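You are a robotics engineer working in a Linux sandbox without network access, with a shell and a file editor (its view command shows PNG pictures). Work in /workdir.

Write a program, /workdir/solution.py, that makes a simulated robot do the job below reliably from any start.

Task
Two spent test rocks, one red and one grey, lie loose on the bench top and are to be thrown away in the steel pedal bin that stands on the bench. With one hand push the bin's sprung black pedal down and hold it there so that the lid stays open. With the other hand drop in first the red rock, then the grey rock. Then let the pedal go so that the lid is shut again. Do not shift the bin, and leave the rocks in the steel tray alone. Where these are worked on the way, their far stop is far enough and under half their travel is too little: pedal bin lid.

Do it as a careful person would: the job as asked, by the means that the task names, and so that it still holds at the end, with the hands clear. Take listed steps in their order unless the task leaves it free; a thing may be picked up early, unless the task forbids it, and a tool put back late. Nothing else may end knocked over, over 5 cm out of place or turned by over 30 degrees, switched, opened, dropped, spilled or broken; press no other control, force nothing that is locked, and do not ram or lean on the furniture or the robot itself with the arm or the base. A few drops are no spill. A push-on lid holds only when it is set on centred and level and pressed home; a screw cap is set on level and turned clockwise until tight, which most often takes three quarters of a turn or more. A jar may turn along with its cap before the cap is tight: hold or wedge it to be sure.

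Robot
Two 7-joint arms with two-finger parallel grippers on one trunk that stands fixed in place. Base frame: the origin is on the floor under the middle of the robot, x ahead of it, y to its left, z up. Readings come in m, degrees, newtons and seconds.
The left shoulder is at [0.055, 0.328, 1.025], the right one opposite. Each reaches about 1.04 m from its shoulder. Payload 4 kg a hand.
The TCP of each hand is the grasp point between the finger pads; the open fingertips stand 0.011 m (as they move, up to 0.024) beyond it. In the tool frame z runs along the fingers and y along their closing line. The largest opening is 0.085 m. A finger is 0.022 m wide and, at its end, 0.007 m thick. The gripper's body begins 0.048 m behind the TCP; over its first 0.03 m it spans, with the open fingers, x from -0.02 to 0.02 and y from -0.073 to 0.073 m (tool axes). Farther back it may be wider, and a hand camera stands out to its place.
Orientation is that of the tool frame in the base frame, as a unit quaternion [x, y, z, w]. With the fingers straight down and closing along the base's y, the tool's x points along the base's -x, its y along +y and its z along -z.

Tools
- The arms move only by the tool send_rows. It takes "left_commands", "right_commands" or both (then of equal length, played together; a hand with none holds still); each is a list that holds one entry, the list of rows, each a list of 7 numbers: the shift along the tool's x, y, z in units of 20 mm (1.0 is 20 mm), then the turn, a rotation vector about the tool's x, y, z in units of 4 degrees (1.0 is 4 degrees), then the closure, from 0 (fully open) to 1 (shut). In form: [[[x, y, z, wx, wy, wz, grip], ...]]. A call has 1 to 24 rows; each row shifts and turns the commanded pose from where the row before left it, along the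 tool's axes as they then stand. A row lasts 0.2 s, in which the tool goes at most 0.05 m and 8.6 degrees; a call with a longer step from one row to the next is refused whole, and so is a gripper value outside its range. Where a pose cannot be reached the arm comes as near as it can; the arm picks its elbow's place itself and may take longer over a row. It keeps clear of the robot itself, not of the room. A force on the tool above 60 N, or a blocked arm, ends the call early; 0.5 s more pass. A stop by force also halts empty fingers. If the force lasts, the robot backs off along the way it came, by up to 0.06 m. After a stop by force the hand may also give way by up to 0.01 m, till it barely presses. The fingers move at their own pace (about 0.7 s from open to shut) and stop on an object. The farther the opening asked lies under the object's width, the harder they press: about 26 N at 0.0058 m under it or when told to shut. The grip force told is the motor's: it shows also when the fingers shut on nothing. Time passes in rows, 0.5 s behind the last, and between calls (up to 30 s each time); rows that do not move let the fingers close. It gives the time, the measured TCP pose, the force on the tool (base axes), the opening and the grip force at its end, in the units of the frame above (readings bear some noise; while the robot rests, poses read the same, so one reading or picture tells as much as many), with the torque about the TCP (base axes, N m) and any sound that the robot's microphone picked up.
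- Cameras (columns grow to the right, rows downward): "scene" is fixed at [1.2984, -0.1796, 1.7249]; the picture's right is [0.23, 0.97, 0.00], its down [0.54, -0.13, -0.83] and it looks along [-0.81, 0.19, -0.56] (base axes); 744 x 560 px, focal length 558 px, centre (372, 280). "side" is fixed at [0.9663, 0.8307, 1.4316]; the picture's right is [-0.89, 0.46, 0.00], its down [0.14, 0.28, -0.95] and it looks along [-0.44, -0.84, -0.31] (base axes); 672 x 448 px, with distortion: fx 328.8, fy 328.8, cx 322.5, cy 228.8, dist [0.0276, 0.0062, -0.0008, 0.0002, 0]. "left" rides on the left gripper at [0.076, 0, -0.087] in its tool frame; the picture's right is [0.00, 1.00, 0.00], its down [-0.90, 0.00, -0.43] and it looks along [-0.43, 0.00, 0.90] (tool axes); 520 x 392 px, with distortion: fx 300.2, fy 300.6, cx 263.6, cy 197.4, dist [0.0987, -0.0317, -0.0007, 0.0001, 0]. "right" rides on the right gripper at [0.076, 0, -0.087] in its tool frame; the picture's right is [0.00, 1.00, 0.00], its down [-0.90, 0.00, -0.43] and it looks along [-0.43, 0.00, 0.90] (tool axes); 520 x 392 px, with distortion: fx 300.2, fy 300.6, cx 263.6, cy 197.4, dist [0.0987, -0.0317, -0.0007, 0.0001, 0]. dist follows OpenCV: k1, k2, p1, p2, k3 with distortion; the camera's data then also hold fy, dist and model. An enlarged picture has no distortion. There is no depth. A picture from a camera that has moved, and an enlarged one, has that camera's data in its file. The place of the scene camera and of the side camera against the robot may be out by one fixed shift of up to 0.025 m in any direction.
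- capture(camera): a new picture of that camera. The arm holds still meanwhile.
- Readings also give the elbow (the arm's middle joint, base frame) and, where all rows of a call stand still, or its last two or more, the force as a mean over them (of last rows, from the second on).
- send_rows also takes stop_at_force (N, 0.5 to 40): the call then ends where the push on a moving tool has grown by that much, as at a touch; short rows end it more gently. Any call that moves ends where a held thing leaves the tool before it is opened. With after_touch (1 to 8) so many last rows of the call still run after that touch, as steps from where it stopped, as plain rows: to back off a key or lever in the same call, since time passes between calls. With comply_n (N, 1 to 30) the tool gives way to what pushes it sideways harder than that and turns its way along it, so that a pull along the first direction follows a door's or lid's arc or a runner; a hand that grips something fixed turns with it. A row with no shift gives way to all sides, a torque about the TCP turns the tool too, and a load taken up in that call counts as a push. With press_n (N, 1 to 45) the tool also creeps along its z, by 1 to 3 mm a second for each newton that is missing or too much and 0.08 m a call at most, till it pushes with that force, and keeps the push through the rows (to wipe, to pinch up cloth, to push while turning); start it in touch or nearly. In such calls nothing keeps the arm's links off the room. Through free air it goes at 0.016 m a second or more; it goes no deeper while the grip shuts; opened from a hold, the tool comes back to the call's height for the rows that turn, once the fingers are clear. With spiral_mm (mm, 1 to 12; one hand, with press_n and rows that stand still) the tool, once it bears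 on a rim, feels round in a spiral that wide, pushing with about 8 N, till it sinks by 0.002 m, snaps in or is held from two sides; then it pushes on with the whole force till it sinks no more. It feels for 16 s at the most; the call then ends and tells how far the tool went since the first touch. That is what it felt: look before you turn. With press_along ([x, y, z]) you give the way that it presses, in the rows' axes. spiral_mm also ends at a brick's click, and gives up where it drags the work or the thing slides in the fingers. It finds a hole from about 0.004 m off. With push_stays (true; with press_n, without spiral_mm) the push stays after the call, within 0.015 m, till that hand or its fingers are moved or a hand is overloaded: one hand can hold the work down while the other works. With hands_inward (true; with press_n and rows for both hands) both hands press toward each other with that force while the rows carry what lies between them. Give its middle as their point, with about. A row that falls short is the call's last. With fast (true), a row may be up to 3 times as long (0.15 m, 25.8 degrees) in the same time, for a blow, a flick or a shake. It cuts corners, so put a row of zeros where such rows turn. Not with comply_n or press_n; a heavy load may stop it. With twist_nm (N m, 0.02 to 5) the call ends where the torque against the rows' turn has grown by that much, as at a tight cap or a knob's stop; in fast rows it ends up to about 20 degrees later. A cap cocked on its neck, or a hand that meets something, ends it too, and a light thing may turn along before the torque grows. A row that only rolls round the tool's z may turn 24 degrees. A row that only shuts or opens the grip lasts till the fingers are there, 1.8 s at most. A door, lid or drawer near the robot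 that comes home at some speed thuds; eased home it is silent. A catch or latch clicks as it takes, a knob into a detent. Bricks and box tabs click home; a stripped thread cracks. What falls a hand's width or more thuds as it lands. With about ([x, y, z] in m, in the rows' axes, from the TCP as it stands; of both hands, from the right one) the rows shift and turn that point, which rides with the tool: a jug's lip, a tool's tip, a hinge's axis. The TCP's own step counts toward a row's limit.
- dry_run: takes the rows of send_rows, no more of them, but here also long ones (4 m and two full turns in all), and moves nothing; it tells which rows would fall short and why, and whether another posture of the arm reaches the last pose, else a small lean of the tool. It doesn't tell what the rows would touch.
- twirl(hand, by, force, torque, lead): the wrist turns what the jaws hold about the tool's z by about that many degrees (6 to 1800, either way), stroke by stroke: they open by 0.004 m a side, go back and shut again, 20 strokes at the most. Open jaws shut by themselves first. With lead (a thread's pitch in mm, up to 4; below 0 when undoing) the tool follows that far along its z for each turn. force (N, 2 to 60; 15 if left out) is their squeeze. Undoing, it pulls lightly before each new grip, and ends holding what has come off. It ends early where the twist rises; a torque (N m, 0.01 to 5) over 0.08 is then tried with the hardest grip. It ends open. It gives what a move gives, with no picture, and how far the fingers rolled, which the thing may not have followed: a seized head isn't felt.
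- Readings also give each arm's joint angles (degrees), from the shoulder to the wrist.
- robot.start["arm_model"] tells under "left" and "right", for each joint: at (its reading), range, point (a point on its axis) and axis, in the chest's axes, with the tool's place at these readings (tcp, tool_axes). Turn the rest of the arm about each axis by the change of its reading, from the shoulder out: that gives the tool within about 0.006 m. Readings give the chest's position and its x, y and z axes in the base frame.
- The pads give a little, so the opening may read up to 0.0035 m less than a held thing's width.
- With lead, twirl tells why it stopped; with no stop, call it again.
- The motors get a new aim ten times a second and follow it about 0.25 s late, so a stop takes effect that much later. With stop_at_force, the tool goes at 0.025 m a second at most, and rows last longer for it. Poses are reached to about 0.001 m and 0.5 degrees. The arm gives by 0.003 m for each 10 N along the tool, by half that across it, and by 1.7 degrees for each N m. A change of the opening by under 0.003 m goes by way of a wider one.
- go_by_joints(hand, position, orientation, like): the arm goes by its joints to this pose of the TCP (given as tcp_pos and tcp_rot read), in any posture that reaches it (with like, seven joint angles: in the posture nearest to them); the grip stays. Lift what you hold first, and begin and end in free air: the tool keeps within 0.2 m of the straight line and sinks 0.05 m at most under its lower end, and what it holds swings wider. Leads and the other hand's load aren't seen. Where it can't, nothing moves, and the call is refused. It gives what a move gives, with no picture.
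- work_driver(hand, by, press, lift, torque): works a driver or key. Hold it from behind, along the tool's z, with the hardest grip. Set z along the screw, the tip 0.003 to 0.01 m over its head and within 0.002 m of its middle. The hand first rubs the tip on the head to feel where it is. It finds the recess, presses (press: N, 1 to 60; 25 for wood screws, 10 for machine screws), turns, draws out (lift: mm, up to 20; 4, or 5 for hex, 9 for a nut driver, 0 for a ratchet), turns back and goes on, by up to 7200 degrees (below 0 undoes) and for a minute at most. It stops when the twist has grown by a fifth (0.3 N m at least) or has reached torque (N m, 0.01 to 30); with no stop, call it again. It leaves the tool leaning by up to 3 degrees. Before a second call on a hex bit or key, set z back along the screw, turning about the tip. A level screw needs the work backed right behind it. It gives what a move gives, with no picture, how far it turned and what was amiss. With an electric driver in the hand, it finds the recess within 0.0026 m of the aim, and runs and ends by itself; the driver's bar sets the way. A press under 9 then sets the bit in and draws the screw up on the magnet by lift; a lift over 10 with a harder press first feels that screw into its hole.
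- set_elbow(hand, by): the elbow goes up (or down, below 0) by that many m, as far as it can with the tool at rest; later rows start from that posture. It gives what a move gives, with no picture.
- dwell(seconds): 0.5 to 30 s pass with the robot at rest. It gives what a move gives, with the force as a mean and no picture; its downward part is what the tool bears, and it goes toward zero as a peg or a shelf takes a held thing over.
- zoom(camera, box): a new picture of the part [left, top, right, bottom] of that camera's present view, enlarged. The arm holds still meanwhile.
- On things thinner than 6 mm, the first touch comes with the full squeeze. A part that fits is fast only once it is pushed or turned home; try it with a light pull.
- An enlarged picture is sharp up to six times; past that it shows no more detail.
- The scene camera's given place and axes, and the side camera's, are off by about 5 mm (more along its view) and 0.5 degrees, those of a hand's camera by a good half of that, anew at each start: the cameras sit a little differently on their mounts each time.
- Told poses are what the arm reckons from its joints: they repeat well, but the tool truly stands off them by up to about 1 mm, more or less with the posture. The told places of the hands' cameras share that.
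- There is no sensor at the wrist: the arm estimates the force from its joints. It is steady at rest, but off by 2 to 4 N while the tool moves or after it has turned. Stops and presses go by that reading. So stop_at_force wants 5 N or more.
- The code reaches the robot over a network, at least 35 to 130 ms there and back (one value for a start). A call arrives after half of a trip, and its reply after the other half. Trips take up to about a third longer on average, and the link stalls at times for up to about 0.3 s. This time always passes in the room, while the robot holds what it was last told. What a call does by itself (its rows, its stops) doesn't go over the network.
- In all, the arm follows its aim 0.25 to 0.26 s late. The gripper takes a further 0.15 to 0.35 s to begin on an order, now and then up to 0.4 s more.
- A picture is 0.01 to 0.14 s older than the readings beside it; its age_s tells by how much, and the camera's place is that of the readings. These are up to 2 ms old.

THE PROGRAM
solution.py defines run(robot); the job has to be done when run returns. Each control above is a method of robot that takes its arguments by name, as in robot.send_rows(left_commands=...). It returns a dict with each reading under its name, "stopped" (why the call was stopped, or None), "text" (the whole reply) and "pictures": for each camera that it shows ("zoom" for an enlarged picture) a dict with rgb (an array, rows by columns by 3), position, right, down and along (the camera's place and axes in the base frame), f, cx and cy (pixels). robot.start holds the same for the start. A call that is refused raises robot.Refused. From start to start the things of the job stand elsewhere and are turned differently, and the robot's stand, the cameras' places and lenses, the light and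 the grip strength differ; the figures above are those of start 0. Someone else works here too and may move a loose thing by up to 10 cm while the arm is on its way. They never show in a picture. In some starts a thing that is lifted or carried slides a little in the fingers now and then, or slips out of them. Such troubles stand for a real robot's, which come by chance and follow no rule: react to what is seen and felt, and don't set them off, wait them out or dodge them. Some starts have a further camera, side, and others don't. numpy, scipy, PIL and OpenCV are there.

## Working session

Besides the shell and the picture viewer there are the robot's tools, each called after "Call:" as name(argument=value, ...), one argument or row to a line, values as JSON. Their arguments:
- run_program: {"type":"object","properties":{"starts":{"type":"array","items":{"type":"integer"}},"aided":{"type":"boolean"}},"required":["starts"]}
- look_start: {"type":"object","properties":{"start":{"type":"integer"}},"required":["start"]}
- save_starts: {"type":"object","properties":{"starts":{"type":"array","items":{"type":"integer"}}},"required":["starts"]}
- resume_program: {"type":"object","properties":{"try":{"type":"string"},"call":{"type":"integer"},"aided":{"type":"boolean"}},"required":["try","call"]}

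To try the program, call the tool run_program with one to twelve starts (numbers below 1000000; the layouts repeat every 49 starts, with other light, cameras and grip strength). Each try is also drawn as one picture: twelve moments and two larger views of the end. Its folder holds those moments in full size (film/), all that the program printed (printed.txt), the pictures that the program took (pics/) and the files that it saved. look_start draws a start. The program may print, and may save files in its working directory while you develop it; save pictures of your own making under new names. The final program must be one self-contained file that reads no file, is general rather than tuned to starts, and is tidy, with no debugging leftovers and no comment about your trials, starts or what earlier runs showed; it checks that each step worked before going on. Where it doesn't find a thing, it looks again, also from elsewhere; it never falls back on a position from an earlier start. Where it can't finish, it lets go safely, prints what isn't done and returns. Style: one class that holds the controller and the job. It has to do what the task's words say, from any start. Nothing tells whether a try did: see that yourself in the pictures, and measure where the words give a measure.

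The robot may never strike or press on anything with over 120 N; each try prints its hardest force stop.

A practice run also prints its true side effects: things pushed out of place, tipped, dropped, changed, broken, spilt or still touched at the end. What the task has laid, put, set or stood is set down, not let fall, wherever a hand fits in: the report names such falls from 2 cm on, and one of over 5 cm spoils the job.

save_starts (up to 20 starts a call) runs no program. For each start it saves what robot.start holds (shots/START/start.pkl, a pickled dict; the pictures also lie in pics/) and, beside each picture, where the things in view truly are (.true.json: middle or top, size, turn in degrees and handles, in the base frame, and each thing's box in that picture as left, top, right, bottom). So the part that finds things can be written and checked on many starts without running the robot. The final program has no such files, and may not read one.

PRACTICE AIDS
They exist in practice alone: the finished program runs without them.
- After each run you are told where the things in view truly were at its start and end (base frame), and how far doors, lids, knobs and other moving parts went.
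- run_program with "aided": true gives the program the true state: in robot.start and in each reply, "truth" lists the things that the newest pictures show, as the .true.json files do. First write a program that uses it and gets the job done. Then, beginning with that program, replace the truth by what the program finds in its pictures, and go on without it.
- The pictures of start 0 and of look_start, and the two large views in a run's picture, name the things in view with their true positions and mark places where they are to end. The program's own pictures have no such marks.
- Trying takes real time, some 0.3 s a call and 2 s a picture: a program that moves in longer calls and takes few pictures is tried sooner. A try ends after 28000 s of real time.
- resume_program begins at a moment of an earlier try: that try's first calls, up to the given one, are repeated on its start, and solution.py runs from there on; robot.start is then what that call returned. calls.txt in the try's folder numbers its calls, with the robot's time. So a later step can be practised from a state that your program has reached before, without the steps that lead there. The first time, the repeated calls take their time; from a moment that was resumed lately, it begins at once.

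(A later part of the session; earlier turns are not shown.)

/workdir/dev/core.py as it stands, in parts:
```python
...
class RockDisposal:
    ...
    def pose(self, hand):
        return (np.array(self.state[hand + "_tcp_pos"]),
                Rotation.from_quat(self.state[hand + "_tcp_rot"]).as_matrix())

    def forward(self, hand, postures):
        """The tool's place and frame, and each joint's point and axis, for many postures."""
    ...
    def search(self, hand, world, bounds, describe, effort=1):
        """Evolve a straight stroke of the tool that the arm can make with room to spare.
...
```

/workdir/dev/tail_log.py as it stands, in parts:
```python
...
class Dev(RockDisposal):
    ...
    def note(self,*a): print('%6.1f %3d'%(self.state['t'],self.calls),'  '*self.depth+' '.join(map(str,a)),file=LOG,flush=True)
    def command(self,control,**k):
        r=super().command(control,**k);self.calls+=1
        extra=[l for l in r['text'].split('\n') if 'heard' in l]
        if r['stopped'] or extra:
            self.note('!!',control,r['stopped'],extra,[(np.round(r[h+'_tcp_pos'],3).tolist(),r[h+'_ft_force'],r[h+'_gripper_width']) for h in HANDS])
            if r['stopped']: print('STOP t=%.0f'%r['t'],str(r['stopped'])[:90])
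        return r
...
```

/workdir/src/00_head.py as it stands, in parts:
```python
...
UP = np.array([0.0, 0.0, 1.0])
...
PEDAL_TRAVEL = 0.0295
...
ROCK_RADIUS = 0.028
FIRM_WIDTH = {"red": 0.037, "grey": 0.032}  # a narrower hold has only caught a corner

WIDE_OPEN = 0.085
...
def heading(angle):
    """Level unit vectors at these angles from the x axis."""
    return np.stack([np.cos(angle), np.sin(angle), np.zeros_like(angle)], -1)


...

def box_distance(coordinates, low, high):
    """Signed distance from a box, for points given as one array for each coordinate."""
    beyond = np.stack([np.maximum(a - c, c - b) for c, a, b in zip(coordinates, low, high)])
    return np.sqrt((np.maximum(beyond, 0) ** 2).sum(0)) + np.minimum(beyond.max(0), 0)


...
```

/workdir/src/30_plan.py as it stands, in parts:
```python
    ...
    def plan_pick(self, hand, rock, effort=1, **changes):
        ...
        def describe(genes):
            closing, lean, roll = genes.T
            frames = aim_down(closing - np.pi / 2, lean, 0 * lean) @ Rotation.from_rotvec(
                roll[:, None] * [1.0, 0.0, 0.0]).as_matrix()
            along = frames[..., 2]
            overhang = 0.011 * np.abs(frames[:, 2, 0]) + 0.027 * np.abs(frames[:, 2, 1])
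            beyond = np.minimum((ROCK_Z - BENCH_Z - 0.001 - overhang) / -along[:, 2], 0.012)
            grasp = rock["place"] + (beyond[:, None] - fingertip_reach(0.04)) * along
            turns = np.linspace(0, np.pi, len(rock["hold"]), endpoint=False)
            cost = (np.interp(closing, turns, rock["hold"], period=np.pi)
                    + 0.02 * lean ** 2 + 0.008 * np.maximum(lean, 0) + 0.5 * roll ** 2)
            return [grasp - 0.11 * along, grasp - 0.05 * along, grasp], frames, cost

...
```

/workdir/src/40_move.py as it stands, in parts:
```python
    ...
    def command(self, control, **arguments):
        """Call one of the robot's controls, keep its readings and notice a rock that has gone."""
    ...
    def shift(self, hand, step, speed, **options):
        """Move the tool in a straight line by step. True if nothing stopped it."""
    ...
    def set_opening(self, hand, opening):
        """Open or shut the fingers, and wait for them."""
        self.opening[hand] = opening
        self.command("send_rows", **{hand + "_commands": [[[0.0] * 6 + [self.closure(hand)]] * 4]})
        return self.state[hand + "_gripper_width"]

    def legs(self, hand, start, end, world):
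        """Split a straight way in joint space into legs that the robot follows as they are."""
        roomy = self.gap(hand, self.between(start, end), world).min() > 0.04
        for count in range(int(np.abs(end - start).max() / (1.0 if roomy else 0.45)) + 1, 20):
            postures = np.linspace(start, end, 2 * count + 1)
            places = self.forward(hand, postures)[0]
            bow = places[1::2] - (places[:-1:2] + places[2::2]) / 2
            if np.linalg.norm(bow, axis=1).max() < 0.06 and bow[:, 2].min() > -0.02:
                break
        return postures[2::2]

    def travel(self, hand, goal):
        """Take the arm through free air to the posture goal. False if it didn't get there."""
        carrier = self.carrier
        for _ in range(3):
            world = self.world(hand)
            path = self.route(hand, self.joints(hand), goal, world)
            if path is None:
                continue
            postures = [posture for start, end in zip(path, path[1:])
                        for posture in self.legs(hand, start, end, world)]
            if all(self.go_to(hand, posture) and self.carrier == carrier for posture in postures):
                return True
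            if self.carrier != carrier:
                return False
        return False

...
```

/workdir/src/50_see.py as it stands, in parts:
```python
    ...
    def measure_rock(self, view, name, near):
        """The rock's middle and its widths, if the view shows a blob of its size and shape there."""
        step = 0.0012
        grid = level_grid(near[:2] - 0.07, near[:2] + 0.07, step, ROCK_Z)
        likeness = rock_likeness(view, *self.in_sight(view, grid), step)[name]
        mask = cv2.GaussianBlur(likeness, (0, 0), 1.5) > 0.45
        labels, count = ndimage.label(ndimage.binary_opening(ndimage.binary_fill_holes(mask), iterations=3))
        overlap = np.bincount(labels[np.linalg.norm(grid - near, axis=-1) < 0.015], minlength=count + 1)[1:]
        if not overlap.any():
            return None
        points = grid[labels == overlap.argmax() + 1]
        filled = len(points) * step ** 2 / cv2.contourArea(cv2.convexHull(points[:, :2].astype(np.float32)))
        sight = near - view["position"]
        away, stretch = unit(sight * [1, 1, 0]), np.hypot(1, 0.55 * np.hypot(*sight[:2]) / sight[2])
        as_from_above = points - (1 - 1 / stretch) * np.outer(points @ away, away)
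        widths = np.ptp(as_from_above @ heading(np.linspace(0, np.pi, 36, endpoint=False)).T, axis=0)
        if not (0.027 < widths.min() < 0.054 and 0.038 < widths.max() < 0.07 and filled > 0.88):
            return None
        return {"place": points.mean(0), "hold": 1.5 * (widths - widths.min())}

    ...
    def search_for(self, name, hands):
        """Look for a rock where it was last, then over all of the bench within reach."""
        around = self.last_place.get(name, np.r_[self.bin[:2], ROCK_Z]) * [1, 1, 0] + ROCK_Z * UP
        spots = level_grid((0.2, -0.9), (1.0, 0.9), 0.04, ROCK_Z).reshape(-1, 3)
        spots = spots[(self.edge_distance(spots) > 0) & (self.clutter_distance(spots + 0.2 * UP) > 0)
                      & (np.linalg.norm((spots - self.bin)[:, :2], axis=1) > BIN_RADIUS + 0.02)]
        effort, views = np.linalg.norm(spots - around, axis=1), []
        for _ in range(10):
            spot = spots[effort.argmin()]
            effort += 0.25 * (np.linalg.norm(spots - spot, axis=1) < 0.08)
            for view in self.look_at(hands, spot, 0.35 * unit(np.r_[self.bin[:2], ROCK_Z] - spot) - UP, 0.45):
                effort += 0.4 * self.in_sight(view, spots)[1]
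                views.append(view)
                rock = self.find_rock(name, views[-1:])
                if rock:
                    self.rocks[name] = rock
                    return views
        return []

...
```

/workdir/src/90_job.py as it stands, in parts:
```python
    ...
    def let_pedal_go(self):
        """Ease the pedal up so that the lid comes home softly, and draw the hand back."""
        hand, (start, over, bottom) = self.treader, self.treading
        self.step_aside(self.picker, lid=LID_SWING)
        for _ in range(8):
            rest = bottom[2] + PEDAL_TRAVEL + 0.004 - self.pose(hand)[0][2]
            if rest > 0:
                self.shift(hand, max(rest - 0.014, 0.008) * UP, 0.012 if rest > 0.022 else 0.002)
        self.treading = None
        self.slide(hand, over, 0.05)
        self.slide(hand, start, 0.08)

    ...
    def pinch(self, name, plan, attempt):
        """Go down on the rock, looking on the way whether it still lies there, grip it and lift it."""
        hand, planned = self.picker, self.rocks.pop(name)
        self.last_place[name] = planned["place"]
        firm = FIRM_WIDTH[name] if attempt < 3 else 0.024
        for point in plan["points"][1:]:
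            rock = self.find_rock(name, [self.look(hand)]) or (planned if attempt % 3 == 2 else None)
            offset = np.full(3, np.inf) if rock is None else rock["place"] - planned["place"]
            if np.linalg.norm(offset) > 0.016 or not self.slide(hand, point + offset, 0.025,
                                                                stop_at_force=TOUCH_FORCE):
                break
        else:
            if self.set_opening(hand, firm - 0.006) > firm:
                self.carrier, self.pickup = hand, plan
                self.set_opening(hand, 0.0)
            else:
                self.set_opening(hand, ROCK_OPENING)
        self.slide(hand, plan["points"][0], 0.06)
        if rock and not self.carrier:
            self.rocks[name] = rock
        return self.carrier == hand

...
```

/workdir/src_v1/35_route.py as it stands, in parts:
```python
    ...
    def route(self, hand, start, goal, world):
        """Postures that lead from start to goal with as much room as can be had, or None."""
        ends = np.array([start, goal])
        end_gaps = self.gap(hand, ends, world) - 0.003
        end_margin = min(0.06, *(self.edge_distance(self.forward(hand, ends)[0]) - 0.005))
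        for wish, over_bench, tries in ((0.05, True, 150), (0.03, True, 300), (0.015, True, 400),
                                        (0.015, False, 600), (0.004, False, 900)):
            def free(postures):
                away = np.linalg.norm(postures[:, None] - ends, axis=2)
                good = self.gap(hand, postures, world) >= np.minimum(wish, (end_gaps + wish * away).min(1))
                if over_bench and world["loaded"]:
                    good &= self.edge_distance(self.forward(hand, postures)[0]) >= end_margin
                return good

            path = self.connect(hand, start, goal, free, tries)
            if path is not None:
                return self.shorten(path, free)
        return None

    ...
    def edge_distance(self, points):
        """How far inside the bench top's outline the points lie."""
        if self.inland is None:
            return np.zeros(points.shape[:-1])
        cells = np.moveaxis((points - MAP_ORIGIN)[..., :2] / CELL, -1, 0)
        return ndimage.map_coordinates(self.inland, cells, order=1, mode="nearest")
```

```bash
cd /workdir && python3 - <<'E'
def sub(f,a,b):
    s=open(f).read();assert s.count(a)==1,(f,a,s.count(a));open(f,'w').write(s.replace(a,b))
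S='src/50_see.py';Jb='src/90_job.py';H='src/00_head.py';P='src/30_plan.py';Rt='src/35_route.py';M='src/40_move.py'
sub(S,'0.027 < widths.min() < 0.054 and 0.038 < widths.max() < 0.07','0.018 < widths.min() < 0.054 and 0.034 < widths.max() < 0.07')
sub(S,'"hold": 1.5 * (widths - widths.min())}','"widths": widths}')
sub(S,'heading(np.linspace(0, np.pi, 36, endpoint=False)).T','heading(WIDTH_TURNS).T')
sub(H,'FIRM_WIDTH = {"red": 0.037, "grey": 0.032}  # a narrower hold has only caught a corner\n','WIDTH_TURNS = np.linspace(0, np.pi, 36, endpoint=False)\n')
sub(H,'''def box_distance(''','''def width_across(rock, angle):
    """The rock's width along a level line at this angle from the x axis."""
    return np.interp(angle, WIDTH_TURNS, rock["widths"], period=np.pi)


def box_distance(''')
sub(P,'''            turns = np.linspace(0, np.pi, len(rock["hold"]), endpoint=False)
            cost = (np.interp(closing, turns, rock["hold"], period=np.pi)
''','''            cost = (1.5 * (width_across(rock, closing) - rock["widths"].min())
''')
sub(Jb,'''        firm = FIRM_WIDTH[name] if attempt < 3 else 0.024
''','')
sub(Jb,'''            if self.set_opening(hand, firm - 0.006) > firm:
''','''            seen = width_across(rock, plan["genes"][0])
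            firm = max(seen - 0.01 - 0.003 * attempt, 0.021)  # a narrower hold has only caught a corner
            if self.set_opening(hand, firm - 0.006) > firm:
''')
sub(Jb,'''        for _ in range(8):
            rest = bottom[2] + PEDAL_TRAVEL + 0.004 - self.pose(hand)[0][2]
            if rest > 0:
                self.shift(hand, max(rest - 0.014, 0.008) * UP, 0.012 if rest > 0.022 else 0.002)
''','''        for _ in range(10):
            rest = bottom[2] + PEDAL_TRAVEL + 0.002 - self.pose(hand)[0][2]
            if rest > 0.012:
                self.shift(hand, (rest - 0.009) * UP, 0.01)
            elif rest > 0:
                self.shift(hand, 0.0045 * UP, 0.001)
''')
sub(Rt,'''        end_margin = min(0.06, *(self.edge_distance(self.forward(hand, ends)[0]) - 0.005))
''','''        end_places = self.forward(hand, ends)[0]
        margin, ceiling = min(0.06, *(self.edge_distance(end_places) - 0.005)), end_places[:, 2].max() + 0.05
''')
sub(Rt,'''                    good &= self.edge_distance(self.forward(hand, postures)[0]) >= end_margin
''','''                    places = self.forward(hand, postures)[0]
                    good &= (self.edge_distance(places) >= margin) & (places[:, 2] < ceiling)
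''')
sub(Rt,'''        """Postures that lead from start to goal with as much room as can be had, or None."""''','''        """Postures that lead from start to goal with as much room as can be had, or None.

        Where it can, a held rock stays over the bench and goes no higher than it has to.
        """''')
sub(M,'''        for _ in range(3):
            world = self.world(hand)''','''        for _ in range(5):
            world = self.world(hand)''')
T='dev/tail_log.py'
sub(T,"""        r=super().command(control,**k);self.calls+=1
""","""        try: r=super().command(control,**k)
        except self.robot.Refused as e: self.note('REFUSED',control,str(e)[:260],np.round(k.get('like',[0])).tolist(),'from',self.state.get(k.get('hand','')+'_joint angles'));raise
        self.calls+=1
        if control=='go_by_joints':
            q=np.array(r[k['hand']+'_joint angles']);d=q-k['like']
            if np.abs(d).max()>12: self.note('LIKE',np.round(k['like']).tolist(),'miss',np.round(d).tolist(),'elbow off %.3f'%np.linalg.norm(np.diff(self.forward(k['hand'],np.radians([q,k['like']]))[2][:,3],axis=0)))
""")
E
python3 dev/build.py dev/tail_log.py; grep -c "go_to .* False" runs/01[01]*/log.txt | grep -v ":0"
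```

```text
runs/010_start23/log.txt:1
runs/010_start34/log.txt:6
runs/011_start13/log.txt:2
runs/011_start30/log.txt:2
```

Call:
run_program(
  starts=[13,14,15,16,17,18,20,22,27,28,31,35],
)

```text
start 13: the program ran to its end; ended at 233 s after 135 calls; force stops 0; side effects: none; picture: runs/012_start13/film.png
truly, at the start (base frame, m): pedal bin lid middle [0.638, -0.207, 1.138], turned to -0.0 degrees (shut 0.0, open 94.0); test rock middle [0.383, -0.076, 0.789], turned 160.0 degrees; pedal bin middle [0.638, -0.206, 0.947], turned -7.0 degrees; test rock middle [0.578, 0.159, 0.789], turned 49.0 degrees; pedal middle [0.618, -0.355, 0.814], turned to -0.0 degrees (shut 0.0, open 6.0)
truly, at the end (base frame, m): pedal bin lid middle [0.638, -0.207, 1.138], turned to -0.0 degrees (shut 0.0, open 94.0); test rock middle [0.576, -0.256, 0.807], turned 4.0 degrees; pedal bin middle [0.638, -0.206, 0.947], turned -7.0 degrees; test rock middle [0.644, -0.26, 0.812], turned -116.0 degrees
truly, parts that move: pedal bin lid turns from 0 (shut) to 94 (open) degrees: -0 at the start, -0 to 68.2 on the way, -0 at the end; pedal turns from 0 (shut) to 6 (open) degrees: -0 at the start, -0 to 6.5 on the way, -0 at the end; bench scale tare button slides from 0 (shut) to 2 (open) mm: -0 at the start, -0 to -0 on the way, -0 at the end
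Done: both rocks are in the bin and its lid is shut.

start 14: the program ran to its end; ended at 245 s after 134 calls; force stops 0; side effects: none; picture: runs/012_start14/film.png
truly, at the start (base frame, m): pedal bin lid middle [0.624, 0.058, 1.138], turned to -0.0 degrees (shut 0.0, open 94.0); test rock middle [0.493, 0.302, 0.789], turned -125.0 degrees; pedal bin middle [0.624, 0.059, 0.947], turned -24.0 degrees; test rock middle [0.4, 0.361, 0.789], turned 144.0 degrees; soil tamper middle [0.69, 0.315, 0.842], turned -90.0 degrees; pedal middle [0.562, -0.078, 0.814], turned to -0.0 degrees (shut 0.0, open 6.0)
truly, at the end (base frame, m): pedal bin lid middle [0.624, 0.058, 1.138], turned to -0.0 degrees (shut 0.0, open 94.0); test rock middle [0.591, 0.111, 0.813], turned -174.0 degrees; pedal bin middle [0.624, 0.059, 0.947], turned -24.0 degrees; test rock middle [0.635, 0.119, 0.818], turned -78.0 degrees
truly, parts that move: pedal bin lid turns from 0 (shut) to 94 (open) degrees: -0 at the start, -0 to 68.2 on the way, -0 at the end; pedal turns from 0 (shut) to 6 (open) degrees: -0 at the start, -0 to 6.5 on the way, -0 at the end; bench scale tare button slides from 0 (shut) to 2 (open) mm: -0 at the start, -0 to -0 on the way, -0 at the end
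Done: both rocks are in the bin and its lid is shut.

start 15: the program ran to its end; ended at 244 s after 144 calls; force stops 0; side effects: none; picture: runs/012_start15/film.png
truly, at the start (base frame, m): pedal bin lid middle [0.67, -0.25, 1.138], turned to -0.0 degrees (shut 0.0, open 94.0); test rock middle [0.624, -0.022, 0.789], turned 101.0 degrees; pedal bin middle [0.67, -0.249, 0.947], turned 0.0 degrees; test rock middle [0.606, 0.216, 0.789], turned 15.0 degrees; pedal middle [0.67, -0.399, 0.814], turned to -0.0 degrees (shut 0.0, open 6.0)
truly, at the end (base frame, m): pedal bin lid middle [0.671, -0.25, 1.138], turned to -0.0 degrees (shut 0.0, open 94.0); test rock middle [0.656, -0.276, 0.813], turned -2.0 degrees; pedal bin middle [0.671, -0.249, 0.947], turned 0.0 degrees; test rock middle [0.59, -0.222, 0.813], turned -110.0 degrees
truly, parts that move: pedal bin lid turns from 0 (shut) to 94 (open) degrees: -0 at the start, -0 to 68.2 on the way, -0 at the end; pedal turns from 0 (shut) to 6 (open) degrees: -0 at the start, -0 to 6.5 on the way, -0 at the end; bench scale tare button slides from 0 (shut) to 2 (open) mm: -0 at the start, -0 to -0 on the way, -0 at the end
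Done: both rocks are in the bin and its lid is shut.

start 16: the program ran to its end; ended at 291 s after 159 calls; force stops 0; side effects: none; picture: runs/012_start16/film.png
truly, at the start (base frame, m): pedal bin lid middle [0.738, -0.151, 1.138], turned to -0.0 degrees (shut 0.0, open 94.0); test rock middle [0.661, 0.015, 0.789], turned 100.0 degrees; pedal bin middle [0.738, -0.15, 0.947], turned 0.0 degrees; test rock middle [0.611, 0.199, 0.789], turned 132.0 degrees
truly, at the end (base frame, m): pedal bin lid middle [0.739, -0.151, 1.138], turned to -0.0 degrees (shut 0.0, open 94.0); test rock middle [0.783, -0.162, 0.813], turned 169.0 degrees; pedal bin middle [0.739, -0.15, 0.947], turned 0.0 degrees; test rock middle [0.65, -0.19, 0.816], turned 133.0 degrees
truly, parts that move: pedal bin lid turns from 0 (shut) to 94 (open) degrees: -0 at the start, -0 to 68.2 on the way, -0 at the end; pedal turns from 0 (shut) to 6 (open) degrees: -0 at the start, -0 to 6.5 on the way, -0 at the end; bench scale tare button slides from 0 (shut) to 2 (open) mm: -0 at the start, -0 to -0 on the way, -0 at the end
Done: both rocks are in the bin and its lid is shut.

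start 17: the program ran to its end; ended at 218 s after 115 calls; force stops 0; side effects: none; picture: runs/012_start17/film.png
truly, at the start (base frame, m): pedal bin lid middle [0.737, -0.175, 1.138], turned to -0.0 degrees (shut 0.0, open 94.0); test rock middle [0.503, 0.1, 0.789], turned 103.0 degrees; pedal bin middle [0.738, -0.176, 0.947], turned -148.0 degrees; test rock middle [0.541, 0.368, 0.789], turned 167.0 degrees
truly, at the end (base frame, m): pedal bin lid middle [0.738, -0.175, 1.138], turned to -0.0 degrees (shut 0.0, open 94.0); test rock middle [0.803, -0.24, 0.813], turned 102.0 degrees; pedal bin middle [0.738, -0.176, 0.947], turned -148.0 degrees; test rock middle [0.804, -0.128, 0.813], turned -122.0 degrees
truly, parts that move: pedal bin lid turns from 0 (shut) to 94 (open) degrees: -0 at the start, -0 to 68.2 on the way, -0 at the end; pedal turns from 0 (shut) to 6 (open) degrees: -0 at the start, -0 to 6.5 on the way, -0 at the end
Done: both rocks are in the bin and its lid is shut.

start 18: the program ran to its end; ended at 252 s after 129 calls; force stops 0; side effects: none; picture: runs/012_start18/film.png
truly, at the start (base frame, m): pedal bin lid middle [0.608, -0.151, 1.138], turned to -0.0 degrees (shut 0.0, open 94.0); test rock middle [0.589, 0.058, 0.789], turned -14.0 degrees; pedal bin middle [0.608, -0.15, 0.947], turned 0.0 degrees; test rock middle [0.437, 0.324, 0.789], turned 87.0 degrees; pedal middle [0.608, -0.3, 0.814], turned to -0.0 degrees (shut 0.0, open 6.0)
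truly, at the end (base frame, m): pedal bin lid middle [0.608, -0.151, 1.138], turned to -0.0 degrees (shut 0.0, open 94.0); test rock middle [0.681, -0.09, 0.807], turned -27.0 degrees; pedal bin middle [0.608, -0.15, 0.947], turned 0.0 degrees; test rock middle [0.626, -0.073, 0.813], turned -19.0 degrees
truly, parts that move: pedal bin lid turns from 0 (shut) to 94 (open) degrees: -0 at the start, -0 to 68.2 on the way, -0 at the end; pedal turns from 0 (shut) to 6 (open) degrees: -0 at the start, -0 to 6.5 on the way, -0 at the end; bench scale tare button slides from 0 (shut) to 2 (open) mm: -0 at the start, -0 to -0 on the way, -0 at the end
Done: both rocks are in the bin and its lid is shut.

start 20: the program ran to its end; ended at 241 s after 130 calls; force stops 0; side effects: none; picture: runs/012_start20/film.png
truly, at the start (base frame, m): pedal bin lid middle [0.625, -0.215, 1.138], turned to -0.0 degrees (shut 0.0, open 94.0); test rock middle [0.431, 0.024, 0.789], turned 141.0 degrees; pedal bin middle [0.626, -0.216, 0.947], turned -136.0 degrees; test rock middle [0.394, 0.124, 0.789], turned 140.0 degrees; pedal middle [0.523, -0.107, 0.814], turned to -0.0 degrees (shut 0.0, open 6.0)
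truly, at the end (base frame, m): pedal bin lid middle [0.625, -0.215, 1.138], turned to -0.0 degrees (shut 0.0, open 94.0); test rock middle [0.628, -0.148, 0.813], turned -83.0 degrees; pedal bin middle [0.626, -0.216, 0.947], turned -137.0 degrees; test rock middle [0.637, -0.254, 0.812], turned -7.0 degrees
truly, parts that move: pedal bin lid turns from 0 (shut) to 94 (open) degrees: -0 at the start, -0 to 68.2 on the way, -0 at the end; pedal turns from 0 (shut) to 6 (open) degrees: -0 at the start, -0 to 6.5 on the way, -0 at the end
Done: both rocks are in the bin and its lid is shut.

start 22: the program ran to its end; ended at 201 s after 110 calls; force stops 0; side effects: none; picture: runs/012_start22/film.png
truly, at the start (base frame, m): pedal bin lid middle [0.736, -0.132, 1.138], turned to -0.0 degrees (shut 0.0, open 94.0); test rock middle [0.598, 0.102, 0.789], turned -91.0 degrees; pedal bin middle [0.737, -0.132, 0.947], turned -86.0 degrees; test rock middle [0.614, 0.273, 0.789], turned 15.0 degrees; pedal middle [0.587, -0.143, 0.814], turned to -0.0 degrees (shut 0.0, open 6.0)
truly, at the end (base frame, m): pedal bin lid middle [0.736, -0.132, 1.138], turned to -0.0 degrees (shut 0.0, open 94.0); test rock middle [0.782, -0.172, 0.807], turned 164.0 degrees; pedal bin middle [0.737, -0.132, 0.947], turned -86.0 degrees; test rock middle [0.778, -0.123, 0.812], turned -43.0 degrees
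truly, parts that move: pedal bin lid turns from 0 (shut) to 94 (open) degrees: -0 at the start, -0 to 68.2 on the way, -0 at the end; pedal turns from 0 (shut) to 6 (open) degrees: -0 at the start, -0 to 6.5 on the way, -0 at the end
Done: both rocks are in the bin and its lid is shut.

start 27: the program ran to its end; ended at 263 s after 141 calls; force stops 0; side effects: none; picture: runs/012_start27/film.png
truly, at the start (base frame, m): pedal bin lid middle [0.647, -0.172, 1.138], turned to -0.0 degrees (shut 0.0, open 94.0); test rock middle [0.523, 0.036, 0.789], turned 161.0 degrees; pedal bin middle [0.647, -0.171, 0.947], turned 24.0 degrees; test rock middle [0.574, 0.214, 0.789], turned -36.0 degrees
truly, at the end (base frame, m): pedal bin lid middle [0.647, -0.172, 1.138], turned to -0.0 degrees (shut 0.0, open 94.0); test rock middle [0.635, -0.247, 0.813], turned 72.0 degrees; pedal bin middle [0.647, -0.171, 0.948], turned 24.0 degrees; test rock middle [0.554, -0.144, 0.812], turned 97.0 degrees
truly, parts that move: pedal bin lid turns from 0 (shut) to 94 (open) degrees: -0 at the start, -0 to 68.2 on the way, -0 at the end; pedal turns from 0 (shut) to 6 (open) degrees: -0 at the start, -0 to 6.5 on the way, -0 at the end; bench scale tare button slides from 0 (shut) to 2 (open) mm: -0 at the start, -0 to -0 on the way, -0 at the end
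Done: both rocks are in the bin and its lid is shut.

start 28: the program ran to its end; ended at 295 s after 156 calls; force stops 0; side effects: none; picture: runs/012_start28/film.png
truly, at the start (base frame, m): pedal bin lid middle [0.579, -0.101, 1.138], turned to -0.0 degrees (shut 0.0, open 94.0); test rock middle [0.493, 0.374, 0.789], turned 90.0 degrees; pedal bin middle [0.579, -0.1, 0.947], turned 0.0 degrees; test rock middle [0.479, 0.444, 0.789], turned 113.0 degrees; pedal middle [0.579, -0.25, 0.814], turned to -0.0 degrees (shut 0.0, open 6.0); soil tamper middle [0.649, 0.18, 0.842], turned -90.0 degrees
truly, at the end (base frame, m): pedal bin lid middle [0.58, -0.101, 1.138], turned to -0.0 degrees (shut 0.0, open 94.0); test rock middle [0.577, -0.193, 0.813], turned 25.0 degrees; pedal bin middle [0.58, -0.1, 0.947], turned 0.0 degrees; test rock middle [0.631, -0.027, 0.82], turned -146.0 degrees
truly, parts that move: pedal bin lid turns from 0 (shut) to 94 (open) degrees: -0 at the start, -0 to 68.3 on the way, -0 at the end; pedal turns from 0 (shut) to 6 (open) degrees: -0 at the start, -0 to 6.5 on the way, -0 at the end; bench scale tare button slides from 0 (shut) to 2 (open) mm: -0 at the start, -0 to -0 on the way, -0 at the end
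Done: both rocks are in the bin and its lid is shut.

start 31: the program ran to its end; ended at 230 s after 116 calls; force stops 0; side effects: none; picture: runs/012_start31/film.png
truly, at the start (base frame, m): pedal bin lid middle [0.687, -0.079, 1.138], turned to -0.0 degrees (shut 0.0, open 94.0); test rock middle [0.594, 0.195, 0.789], turned 78.0 degrees; pedal bin middle [0.688, -0.078, 0.947], turned -60.0 degrees; test rock middle [0.564, 0.407, 0.789], turned -38.0 degrees; pedal middle [0.558, -0.153, 0.814], turned to -0.0 degrees (shut 0.0, open 6.0)
truly, at the end (base frame, m): pedal bin lid middle [0.687, -0.078, 1.138], turned to -0.0 degrees (shut 0.0, open 94.0); test rock middle [0.6, -0.107, 0.807], turned -125.0 degrees; pedal bin middle [0.688, -0.078, 0.947], turned -60.0 degrees; test rock middle [0.616, -0.048, 0.815], turned 26.0 degrees
truly, parts that move: pedal bin lid turns from 0 (shut) to 94 (open) degrees: -0 at the start, -0 to 68.2 on the way, -0 at the end; pedal turns from 0 (shut) to 6 (open) degrees: -0 at the start, -0 to 6.5 on the way, -0 at the end; bench scale tare button slides from 0 (shut) to 2 (open) mm: -0 at the start, -0 to -0 on the way, -0 at the end
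Done: both rocks are in the bin and its lid is shut.

start 35: the program ran to its end; ended at 238 s after 149 calls; force stops 0; side effects: none; picture: runs/012_start35/film.png
truly, at the start (base frame, m): pedal bin lid middle [0.746, -0.149, 1.138], turned to -0.0 degrees (shut 0.0, open 94.0); test rock middle [0.634, 0.034, 0.789], turned 172.0 degrees; pedal bin middle [0.745, -0.149, 0.947], turned 96.0 degrees; test rock middle [0.533, 0.138, 0.789], turned -138.0 degrees
truly, at the end (base frame, m): pedal bin lid middle [0.746, -0.149, 1.138], turned to -0.0 degrees (shut 0.0, open 94.0); test rock middle [0.634, 0.034, 0.789], turned 172.0 degrees; pedal bin middle [0.745, -0.149, 0.947], turned 96.0 degrees; test rock middle [0.533, 0.138, 0.789], turned -138.0 degrees
truly, parts that move: pedal bin lid turns from 0 (shut) to 94 (open) degrees: -0 at the start, -0 to -0 on the way, -0 at the end; pedal turns from 0 (shut) to 6 (open) degrees: -0 at the start, -0 to -0 on the way, -0 at the end
Setback: the pedal and the bin's mouth can't both be reached.
Setback: the pedal and the bin's mouth can't both be reached.
Setback: the pedal and the bin's mouth can't both be reached.
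Not done: not in the bin: the red rock, the grey rock
```

```bash
cd /workdir; cat > dev/anom.py <<'E'
import sys,glob,re,numpy as np
for d in sorted(glob.glob(f'/workdir/runs/{sys.argv[1]}_start*')):
    L=open(d+'/log.txt').read().split('\n');o=[];last={};rel=False
    gaps={}
    for l in L:
        if '> let_pedal_go' in l: rel=True
        if 'let_pedal_go  ->' in l: rel=False
        m=re.search(r'find_rock (\w+)  -> rock \[(.*), (.*)\]',l)
        if m:
            p=np.array([float(m[2]),float(m[3])])
            if m[1] in last and np.linalg.norm(p-last[m[1]])>.012: o.append('MOVED %s %.3f'%(m[1],np.linalg.norm(p-last[m[1]])))
            last[m[1]]=p
        m=re.search(r'(plan_drop|plan_pick|choose_tread) .*gap (\S+)',l)
        if m: gaps[m[1][-4:]]=m[2]
        if 'REFUSED' in l or 'EXC' in l or 'LIKE' in l or ('!!' in l and 'stopped' in l) or re.search(r'(travel|slide|pinch|fetch|drop|step_aside) \w+  -> False',l) or '-> None' in l and 'find_rock' in l or 'lid_is_open' in l and 'scene  -> True' not in l and 'scene right left  -> False' not in l: o.append(re.sub(' +',' ',l)[:int(sys.argv[2]) if len(sys.argv)>2 else 150])
        if rel and 'thud' in l: o.append('lidthud')
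    print(d.split('/')[-1],gaps,'early' if 'barred red  -> True' in ''.join(L) else '',*o[:14],sep='\n     ' if len(o)>1 else ' ')
E
python3 dev/anom.py 012 260
```

```text
012_start13 {'drop': '0.023', 'pick': '0.064', 'read': '0.026'} 
012_start14
     {'drop': '0.030', 'pick': '0.064', 'read': '0.023'}
     
      227.7 121 LIKE [-21.0, 2.0, -27.0, 68.0, -9.0, 99.0, -107.0] miss [22.0, -1.0, 22.0, 0.0, -0.0, 0.0, 1.0] elbow off 0.004
      229.8 122 LIKE [-32.0, 2.0, -39.0, 68.0, -9.0, 99.0, -107.0] miss [13.0, -0.0, 12.0, -0.0, 0.0, 0.0, 0.0] elbow off 0.004
012_start15 {'drop': '0.020', 'pick': '0.064', 'read': '0.025'} 
012_start16 {'drop': '0.016', 'pick': '0.064', 'read': '0.024'} 
012_start17 {'drop': '0.038', 'pick': '0.053', 'read': '0.024'} early
012_start18 {'drop': '0.023', 'pick': '0.064', 'read': '0.026'}  lidthud
012_start20
     {'drop': '0.044', 'pick': '0.035', 'read': '0.024'}
     early
      153.6 90 LIKE [39.0, 1.0, 9.0, 86.0, -6.0, 45.0, -41.0] miss [-20.0, 1.0, -20.0, -0.0, 1.0, -0.0, -1.0] elbow off 0.002
      155.7 91 LIKE [49.0, 0.0, 19.0, 86.0, -6.0, 45.0, -41.0] miss [-30.0, 1.0, -30.0, -1.0, 1.0, -0.0, -1.0] elbow off 0.003
      224.0 118 LIKE [-132.0, 4.0, -170.0, 43.0, -17.0, 107.0, -152.0] miss [14.0, -0.0, 11.0, -1.0, 2.0, -0.0, -2.0] elbow off 0.007
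      224.8 119 LIKE [-135.0, 4.0, -172.0, 44.0, -18.0, 107.0, -152.0] miss [17.0, -0.0, 14.0, -1.0, 3.0, -0.0, -2.0] elbow off 0.008
      229.0 121 LIKE [-101.0, 1.0, -125.0, 49.0, -19.0, 104.0, -157.0] miss [-22.0, -0.0, -20.0, -0.0, -1.0, 1.0, 1.0] elbow off 0.007
      231.7 122 LIKE [-90.0, 1.0, -114.0, 49.0, -18.0, 104.0, -157.0] miss [-33.0, -0.0, -30.0, -1.0, -2.0, 2.0, 1.0] elbow off 0.011
012_start22 {'drop': '0.030', 'pick': '0.064', 'read': '0.025'} 
012_start27 {'drop': '0.017', 'pick': '0.063', 'read': '0.024'} 
012_start28
     {'drop': '0.029', 'pick': '0.064', 'read': '0.025'}
     
      112.0 65 LIKE [-6.0, -1.0, -59.0, 76.0, 47.0, 81.0, -97.0] miss [12.0, 1.0, 11.0, -0.0, 2.0, 2.0, -1.0] elbow off 0.008
      187.8 104 LIKE [-124.0, -49.0, 7.0, 57.0, 103.0, 53.0, -37.0] miss [-19.0, 3.0, 19.0, 1.0, -31.0, -19.0, 1.0] elbow off 0.106
     lidthud
      255.7 132 LIKE [-130.0, -0.0, 75.0, 15.0, 131.0, 111.0, 20.0] miss [-16.0, 0.0, -13.0, -1.0, -3.0, -0.0, -0.0] elbow off 0.001
      271.6 141 LIKE [-107.0, -0.0, -1.0, 46.0, 49.0, 109.0, -71.0] miss [18.0, 0.0, 18.0, -0.0, 0.0, 0.0, 0.0] elbow off 0.004
      273.5 142 LIKE [-116.0, -0.0, -10.0, 46.0, 48.0, 109.0, -71.0] miss [27.0, -0.0, 27.0, -0.0, 0.0, 1.0, 0.0] elbow off 0.005
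012_start31 {'drop': '0.032', 'pick': '0.063', 'read': '0.026'} 
012_start35
     {}
     
      50.2 37 EXC choose_tread Stuck("the pedal and the bin's mouth can't both be reached")
      130.8 86 EXC choose_tread Stuck("the pedal and the bin's mouth can't both be reached")
      210.3 138 EXC choose_tread Stuck("the pedal and the bin's mouth can't both be reached")
```

```bash
cd /workdir && grep -n -B9 -A6 "elbow off 0.106" runs/012_start28/log.txt | cut -c1-200; sed -n 100,110p runs/012_start28/calls.txt; grep "plan_tread\|plan_drop" runs/012_start35/log.txt | cut -c1-150 | head -40
```

```text
74- 156.9  92       find_rock grey  -> rock [0.483, 0.443]
75- 160.3  94       look left #15
76- 160.3  94       find_rock grey  -> rock [0.483, 0.443]
77- 165.4  96       set_opening left  -> 0.037
78- 166.9  97       set_opening left  -> 0.037
79- 169.5  98     pinch grey  -> True
80- 169.5  98   fetch grey  -> True
81- 169.5  98   > drop grey
82- 169.5  98     plan_drop left 1 -> gap 0.029 cost 0.028 genes [-0.01, -0.019, -0.009, 0.143, 0.643, -0.377, 0.122, -0.451]
83: 187.8 104     LIKE [-124.0, -49.0, 7.0, 57.0, 103.0, 53.0, -37.0] miss [-19.0, 3.0, 19.0, 1.0, -31.0, -19.0, 1.0] elbow off 0.106
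84- 187.8 104     go_to left  -> False
85- 200.3 110     keep_pedal_down  -> None
86- 200.3 110       height -0.0029 [-4.0, 0.8, 18.2]
87- 200.3 111     look left #16
88- 200.3 111     lid_is_open left scene  -> True
89- 205.9 113     !! send_rows None ['heard: thud'] [([0.576, -0.27, 0.811], [-4.0, 0.8, 18.5], 0.0), ([0.562, -0.117, 1.138], [0.4, -0.6, -1.3], 0.06)]
100 178.5 s go_by_joints
101 180.4 s go_by_joints
102 182.9 s go_by_joints
103 185.4 s go_by_joints
104 187.8 s go_by_joints
105 189.5 s go_by_joints
106 192.8 s go_by_joints
107 195.2 s go_by_joints
108 197.3 s go_by_joints
109 199.3 s go_by_joints
110 200.3 s go_by_joints
  50.2  37   plan_tread right 1 -> gap -0.014 cost 0.096 genes [0.167, -0.037, -2.195, 1.054, -2.27]
  50.2  37   plan_tread right 2 -> gap -0.011 cost 0.089 genes [0.164, -0.037, -2.175, 1.232, -2.208]
  50.2  37   plan_tread right 3 -> gap -0.012 cost 0.094 genes [0.167, -0.037, -2.178, 1.058, -2.263]
  50.2  37   plan_tread left 1 -> gap -0.014 cost 0.087 genes [0.169, 0.034, 2.163, 0.996, 2.348]
  50.2  37   plan_tread left 2 -> gap -0.016 cost 0.082 genes [0.158, 0.037, 2.133, 0.979, 2.221]
  50.2  37   plan_tread left 3 -> gap -0.016 cost 0.083 genes [0.16, 0.036, 2.122, 0.984, -4.0]
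  50.2  37   plan_tread right 1 -> gap -0.022 cost 0.114 genes [0.157, -0.037, -2.339, 1.221, -3.515]
  50.2  37   plan_tread right 2 -> gap -0.019 cost 0.110 genes [0.167, -0.031, -2.335, 1.21, -0.683]
  50.2  37   plan_tread right 3 -> gap -0.019 cost 0.111 genes [0.16, -0.035, -2.325, 1.18, -0.668]
  50.2  37   plan_tread left 1 -> gap -0.015 cost 0.094 genes [0.161, 0.029, 2.24, 1.097, 0.757]
  50.2  37   plan_tread left 2 -> gap -0.015 cost 0.097 genes [0.164, 0.028, 2.264, 1.114, 0.788]
  50.2  37   plan_tread left 3 -> gap -0.016 cost 0.098 genes [0.152, 0.036, 2.189, 1.031, 0.748]
 130.8  86   plan_tread right 1 -> gap -0.015 cost 0.095 genes [0.161, -0.037, -2.141, 1.191, 4.0]
 130.8  86   plan_tread right 2 -> gap -0.010 cost 0.087 genes [0.156, -0.037, -2.12, 1.17, -2.132]
 130.8  86   plan_tread right 3 -> gap -0.011 cost 0.086 genes [0.16, -0.037, -2.146, 1.199, -2.114]
 130.8  86   plan_tread left 1 -> gap -0.014 cost 0.086 genes [0.16, 0.035, 2.085, 0.939, -4.0]
 130.8  86   plan_tread left 2 -> gap -0.012 cost 0.084 genes [0.166, 0.036, 2.149, 0.931, 2.299]
 130.8  86   plan_tread left 3 -> gap -0.013 cost 0.083 genes [0.162, 0.037, 2.131, 0.926, 2.257]
 130.8  86   plan_tread right 1 -> gap -0.016 cost 0.104 genes [0.158, -0.03, -2.225, 1.183, -0.771]
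 130.8  86   plan_tread right 2 -> gap -0.022 cost 0.113 genes [0.16, -0.035, -2.328, 1.204, 2.72]
 130.8  86   plan_tread right 3 -> gap -0.014 cost 0.097 genes [0.163, -0.037, -2.305, 1.097, -0.866]
 130.8  86   plan_tread left 1 -> gap -0.019 cost 0.105 genes [0.153, 0.037, 2.252, 1.012, 3.612]
 130.8  86   plan_tread left 2 -> gap -0.012 cost 0.093 genes [0.16, 0.037, 2.254, 1.014, 0.856]
 130.8  86   plan_tread left 3 -> gap -0.011 cost 0.092 genes [0.159, 0.037, 2.241, 1.023, 0.874]
 210.3 138   plan_tread right 1 -> gap -0.028 cost 0.110 genes [0.162, -0.015, -2.191, 1.145, -1.558]
 210.3 138   plan_tread right 2 -> gap -0.015 cost 0.093 genes [0.159, -0.037, -2.155, 1.132, -2.153]
 210.3 138   plan_tread right 3 -> gap -0.013 cost 0.091 genes [0.155, -0.037, -2.136, 1.208, -2.115]
 210.3 138   plan_tread left 1 -> gap -0.013 cost 0.080 genes [0.157, 0.033, 2.071, 0.957, 2.199]
 210.3 138   plan_tread left 2 -> gap -0.014 cost 0.082 genes [0.152, 0.036, 2.076, 0.957, 2.157]
 210.3 138   plan_tread left 3 -> gap -0.013 cost 0.082 genes [0.16, 0.035, 2.081, 0.938, 2.269]
 210.3 138   plan_tread right 1 -> gap -0.020 cost 0.110 genes [0.162, -0.037, -2.34, 0.998, -0.757]
 210.3 138   plan_tread right 2 -> gap -0.021 cost 0.109 genes [0.157, -0.037, -2.321, 1.114, -0.707]
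 210.3 138   plan_tread right 3 -> gap -0.017 cost 0.104 genes [0.163, -0.03, -2.274, 1.225, -0.832]
 210.3 138   plan_tread left 1 -> gap -0.014 cost 0.097 genes [0.154, 0.032, 2.181, 1.06, 0.671]
 210.3 138   plan_tread left 2 -> gap -0.013 cost 0.092 genes [0.16, 0.035, 2.24, 1.074, 0.717]
 210.3 138   plan_tread left 3 -> gap -0.013 cost 0.093 genes [0.163, 0.034, 2.268, 1.067, 0.778]
```

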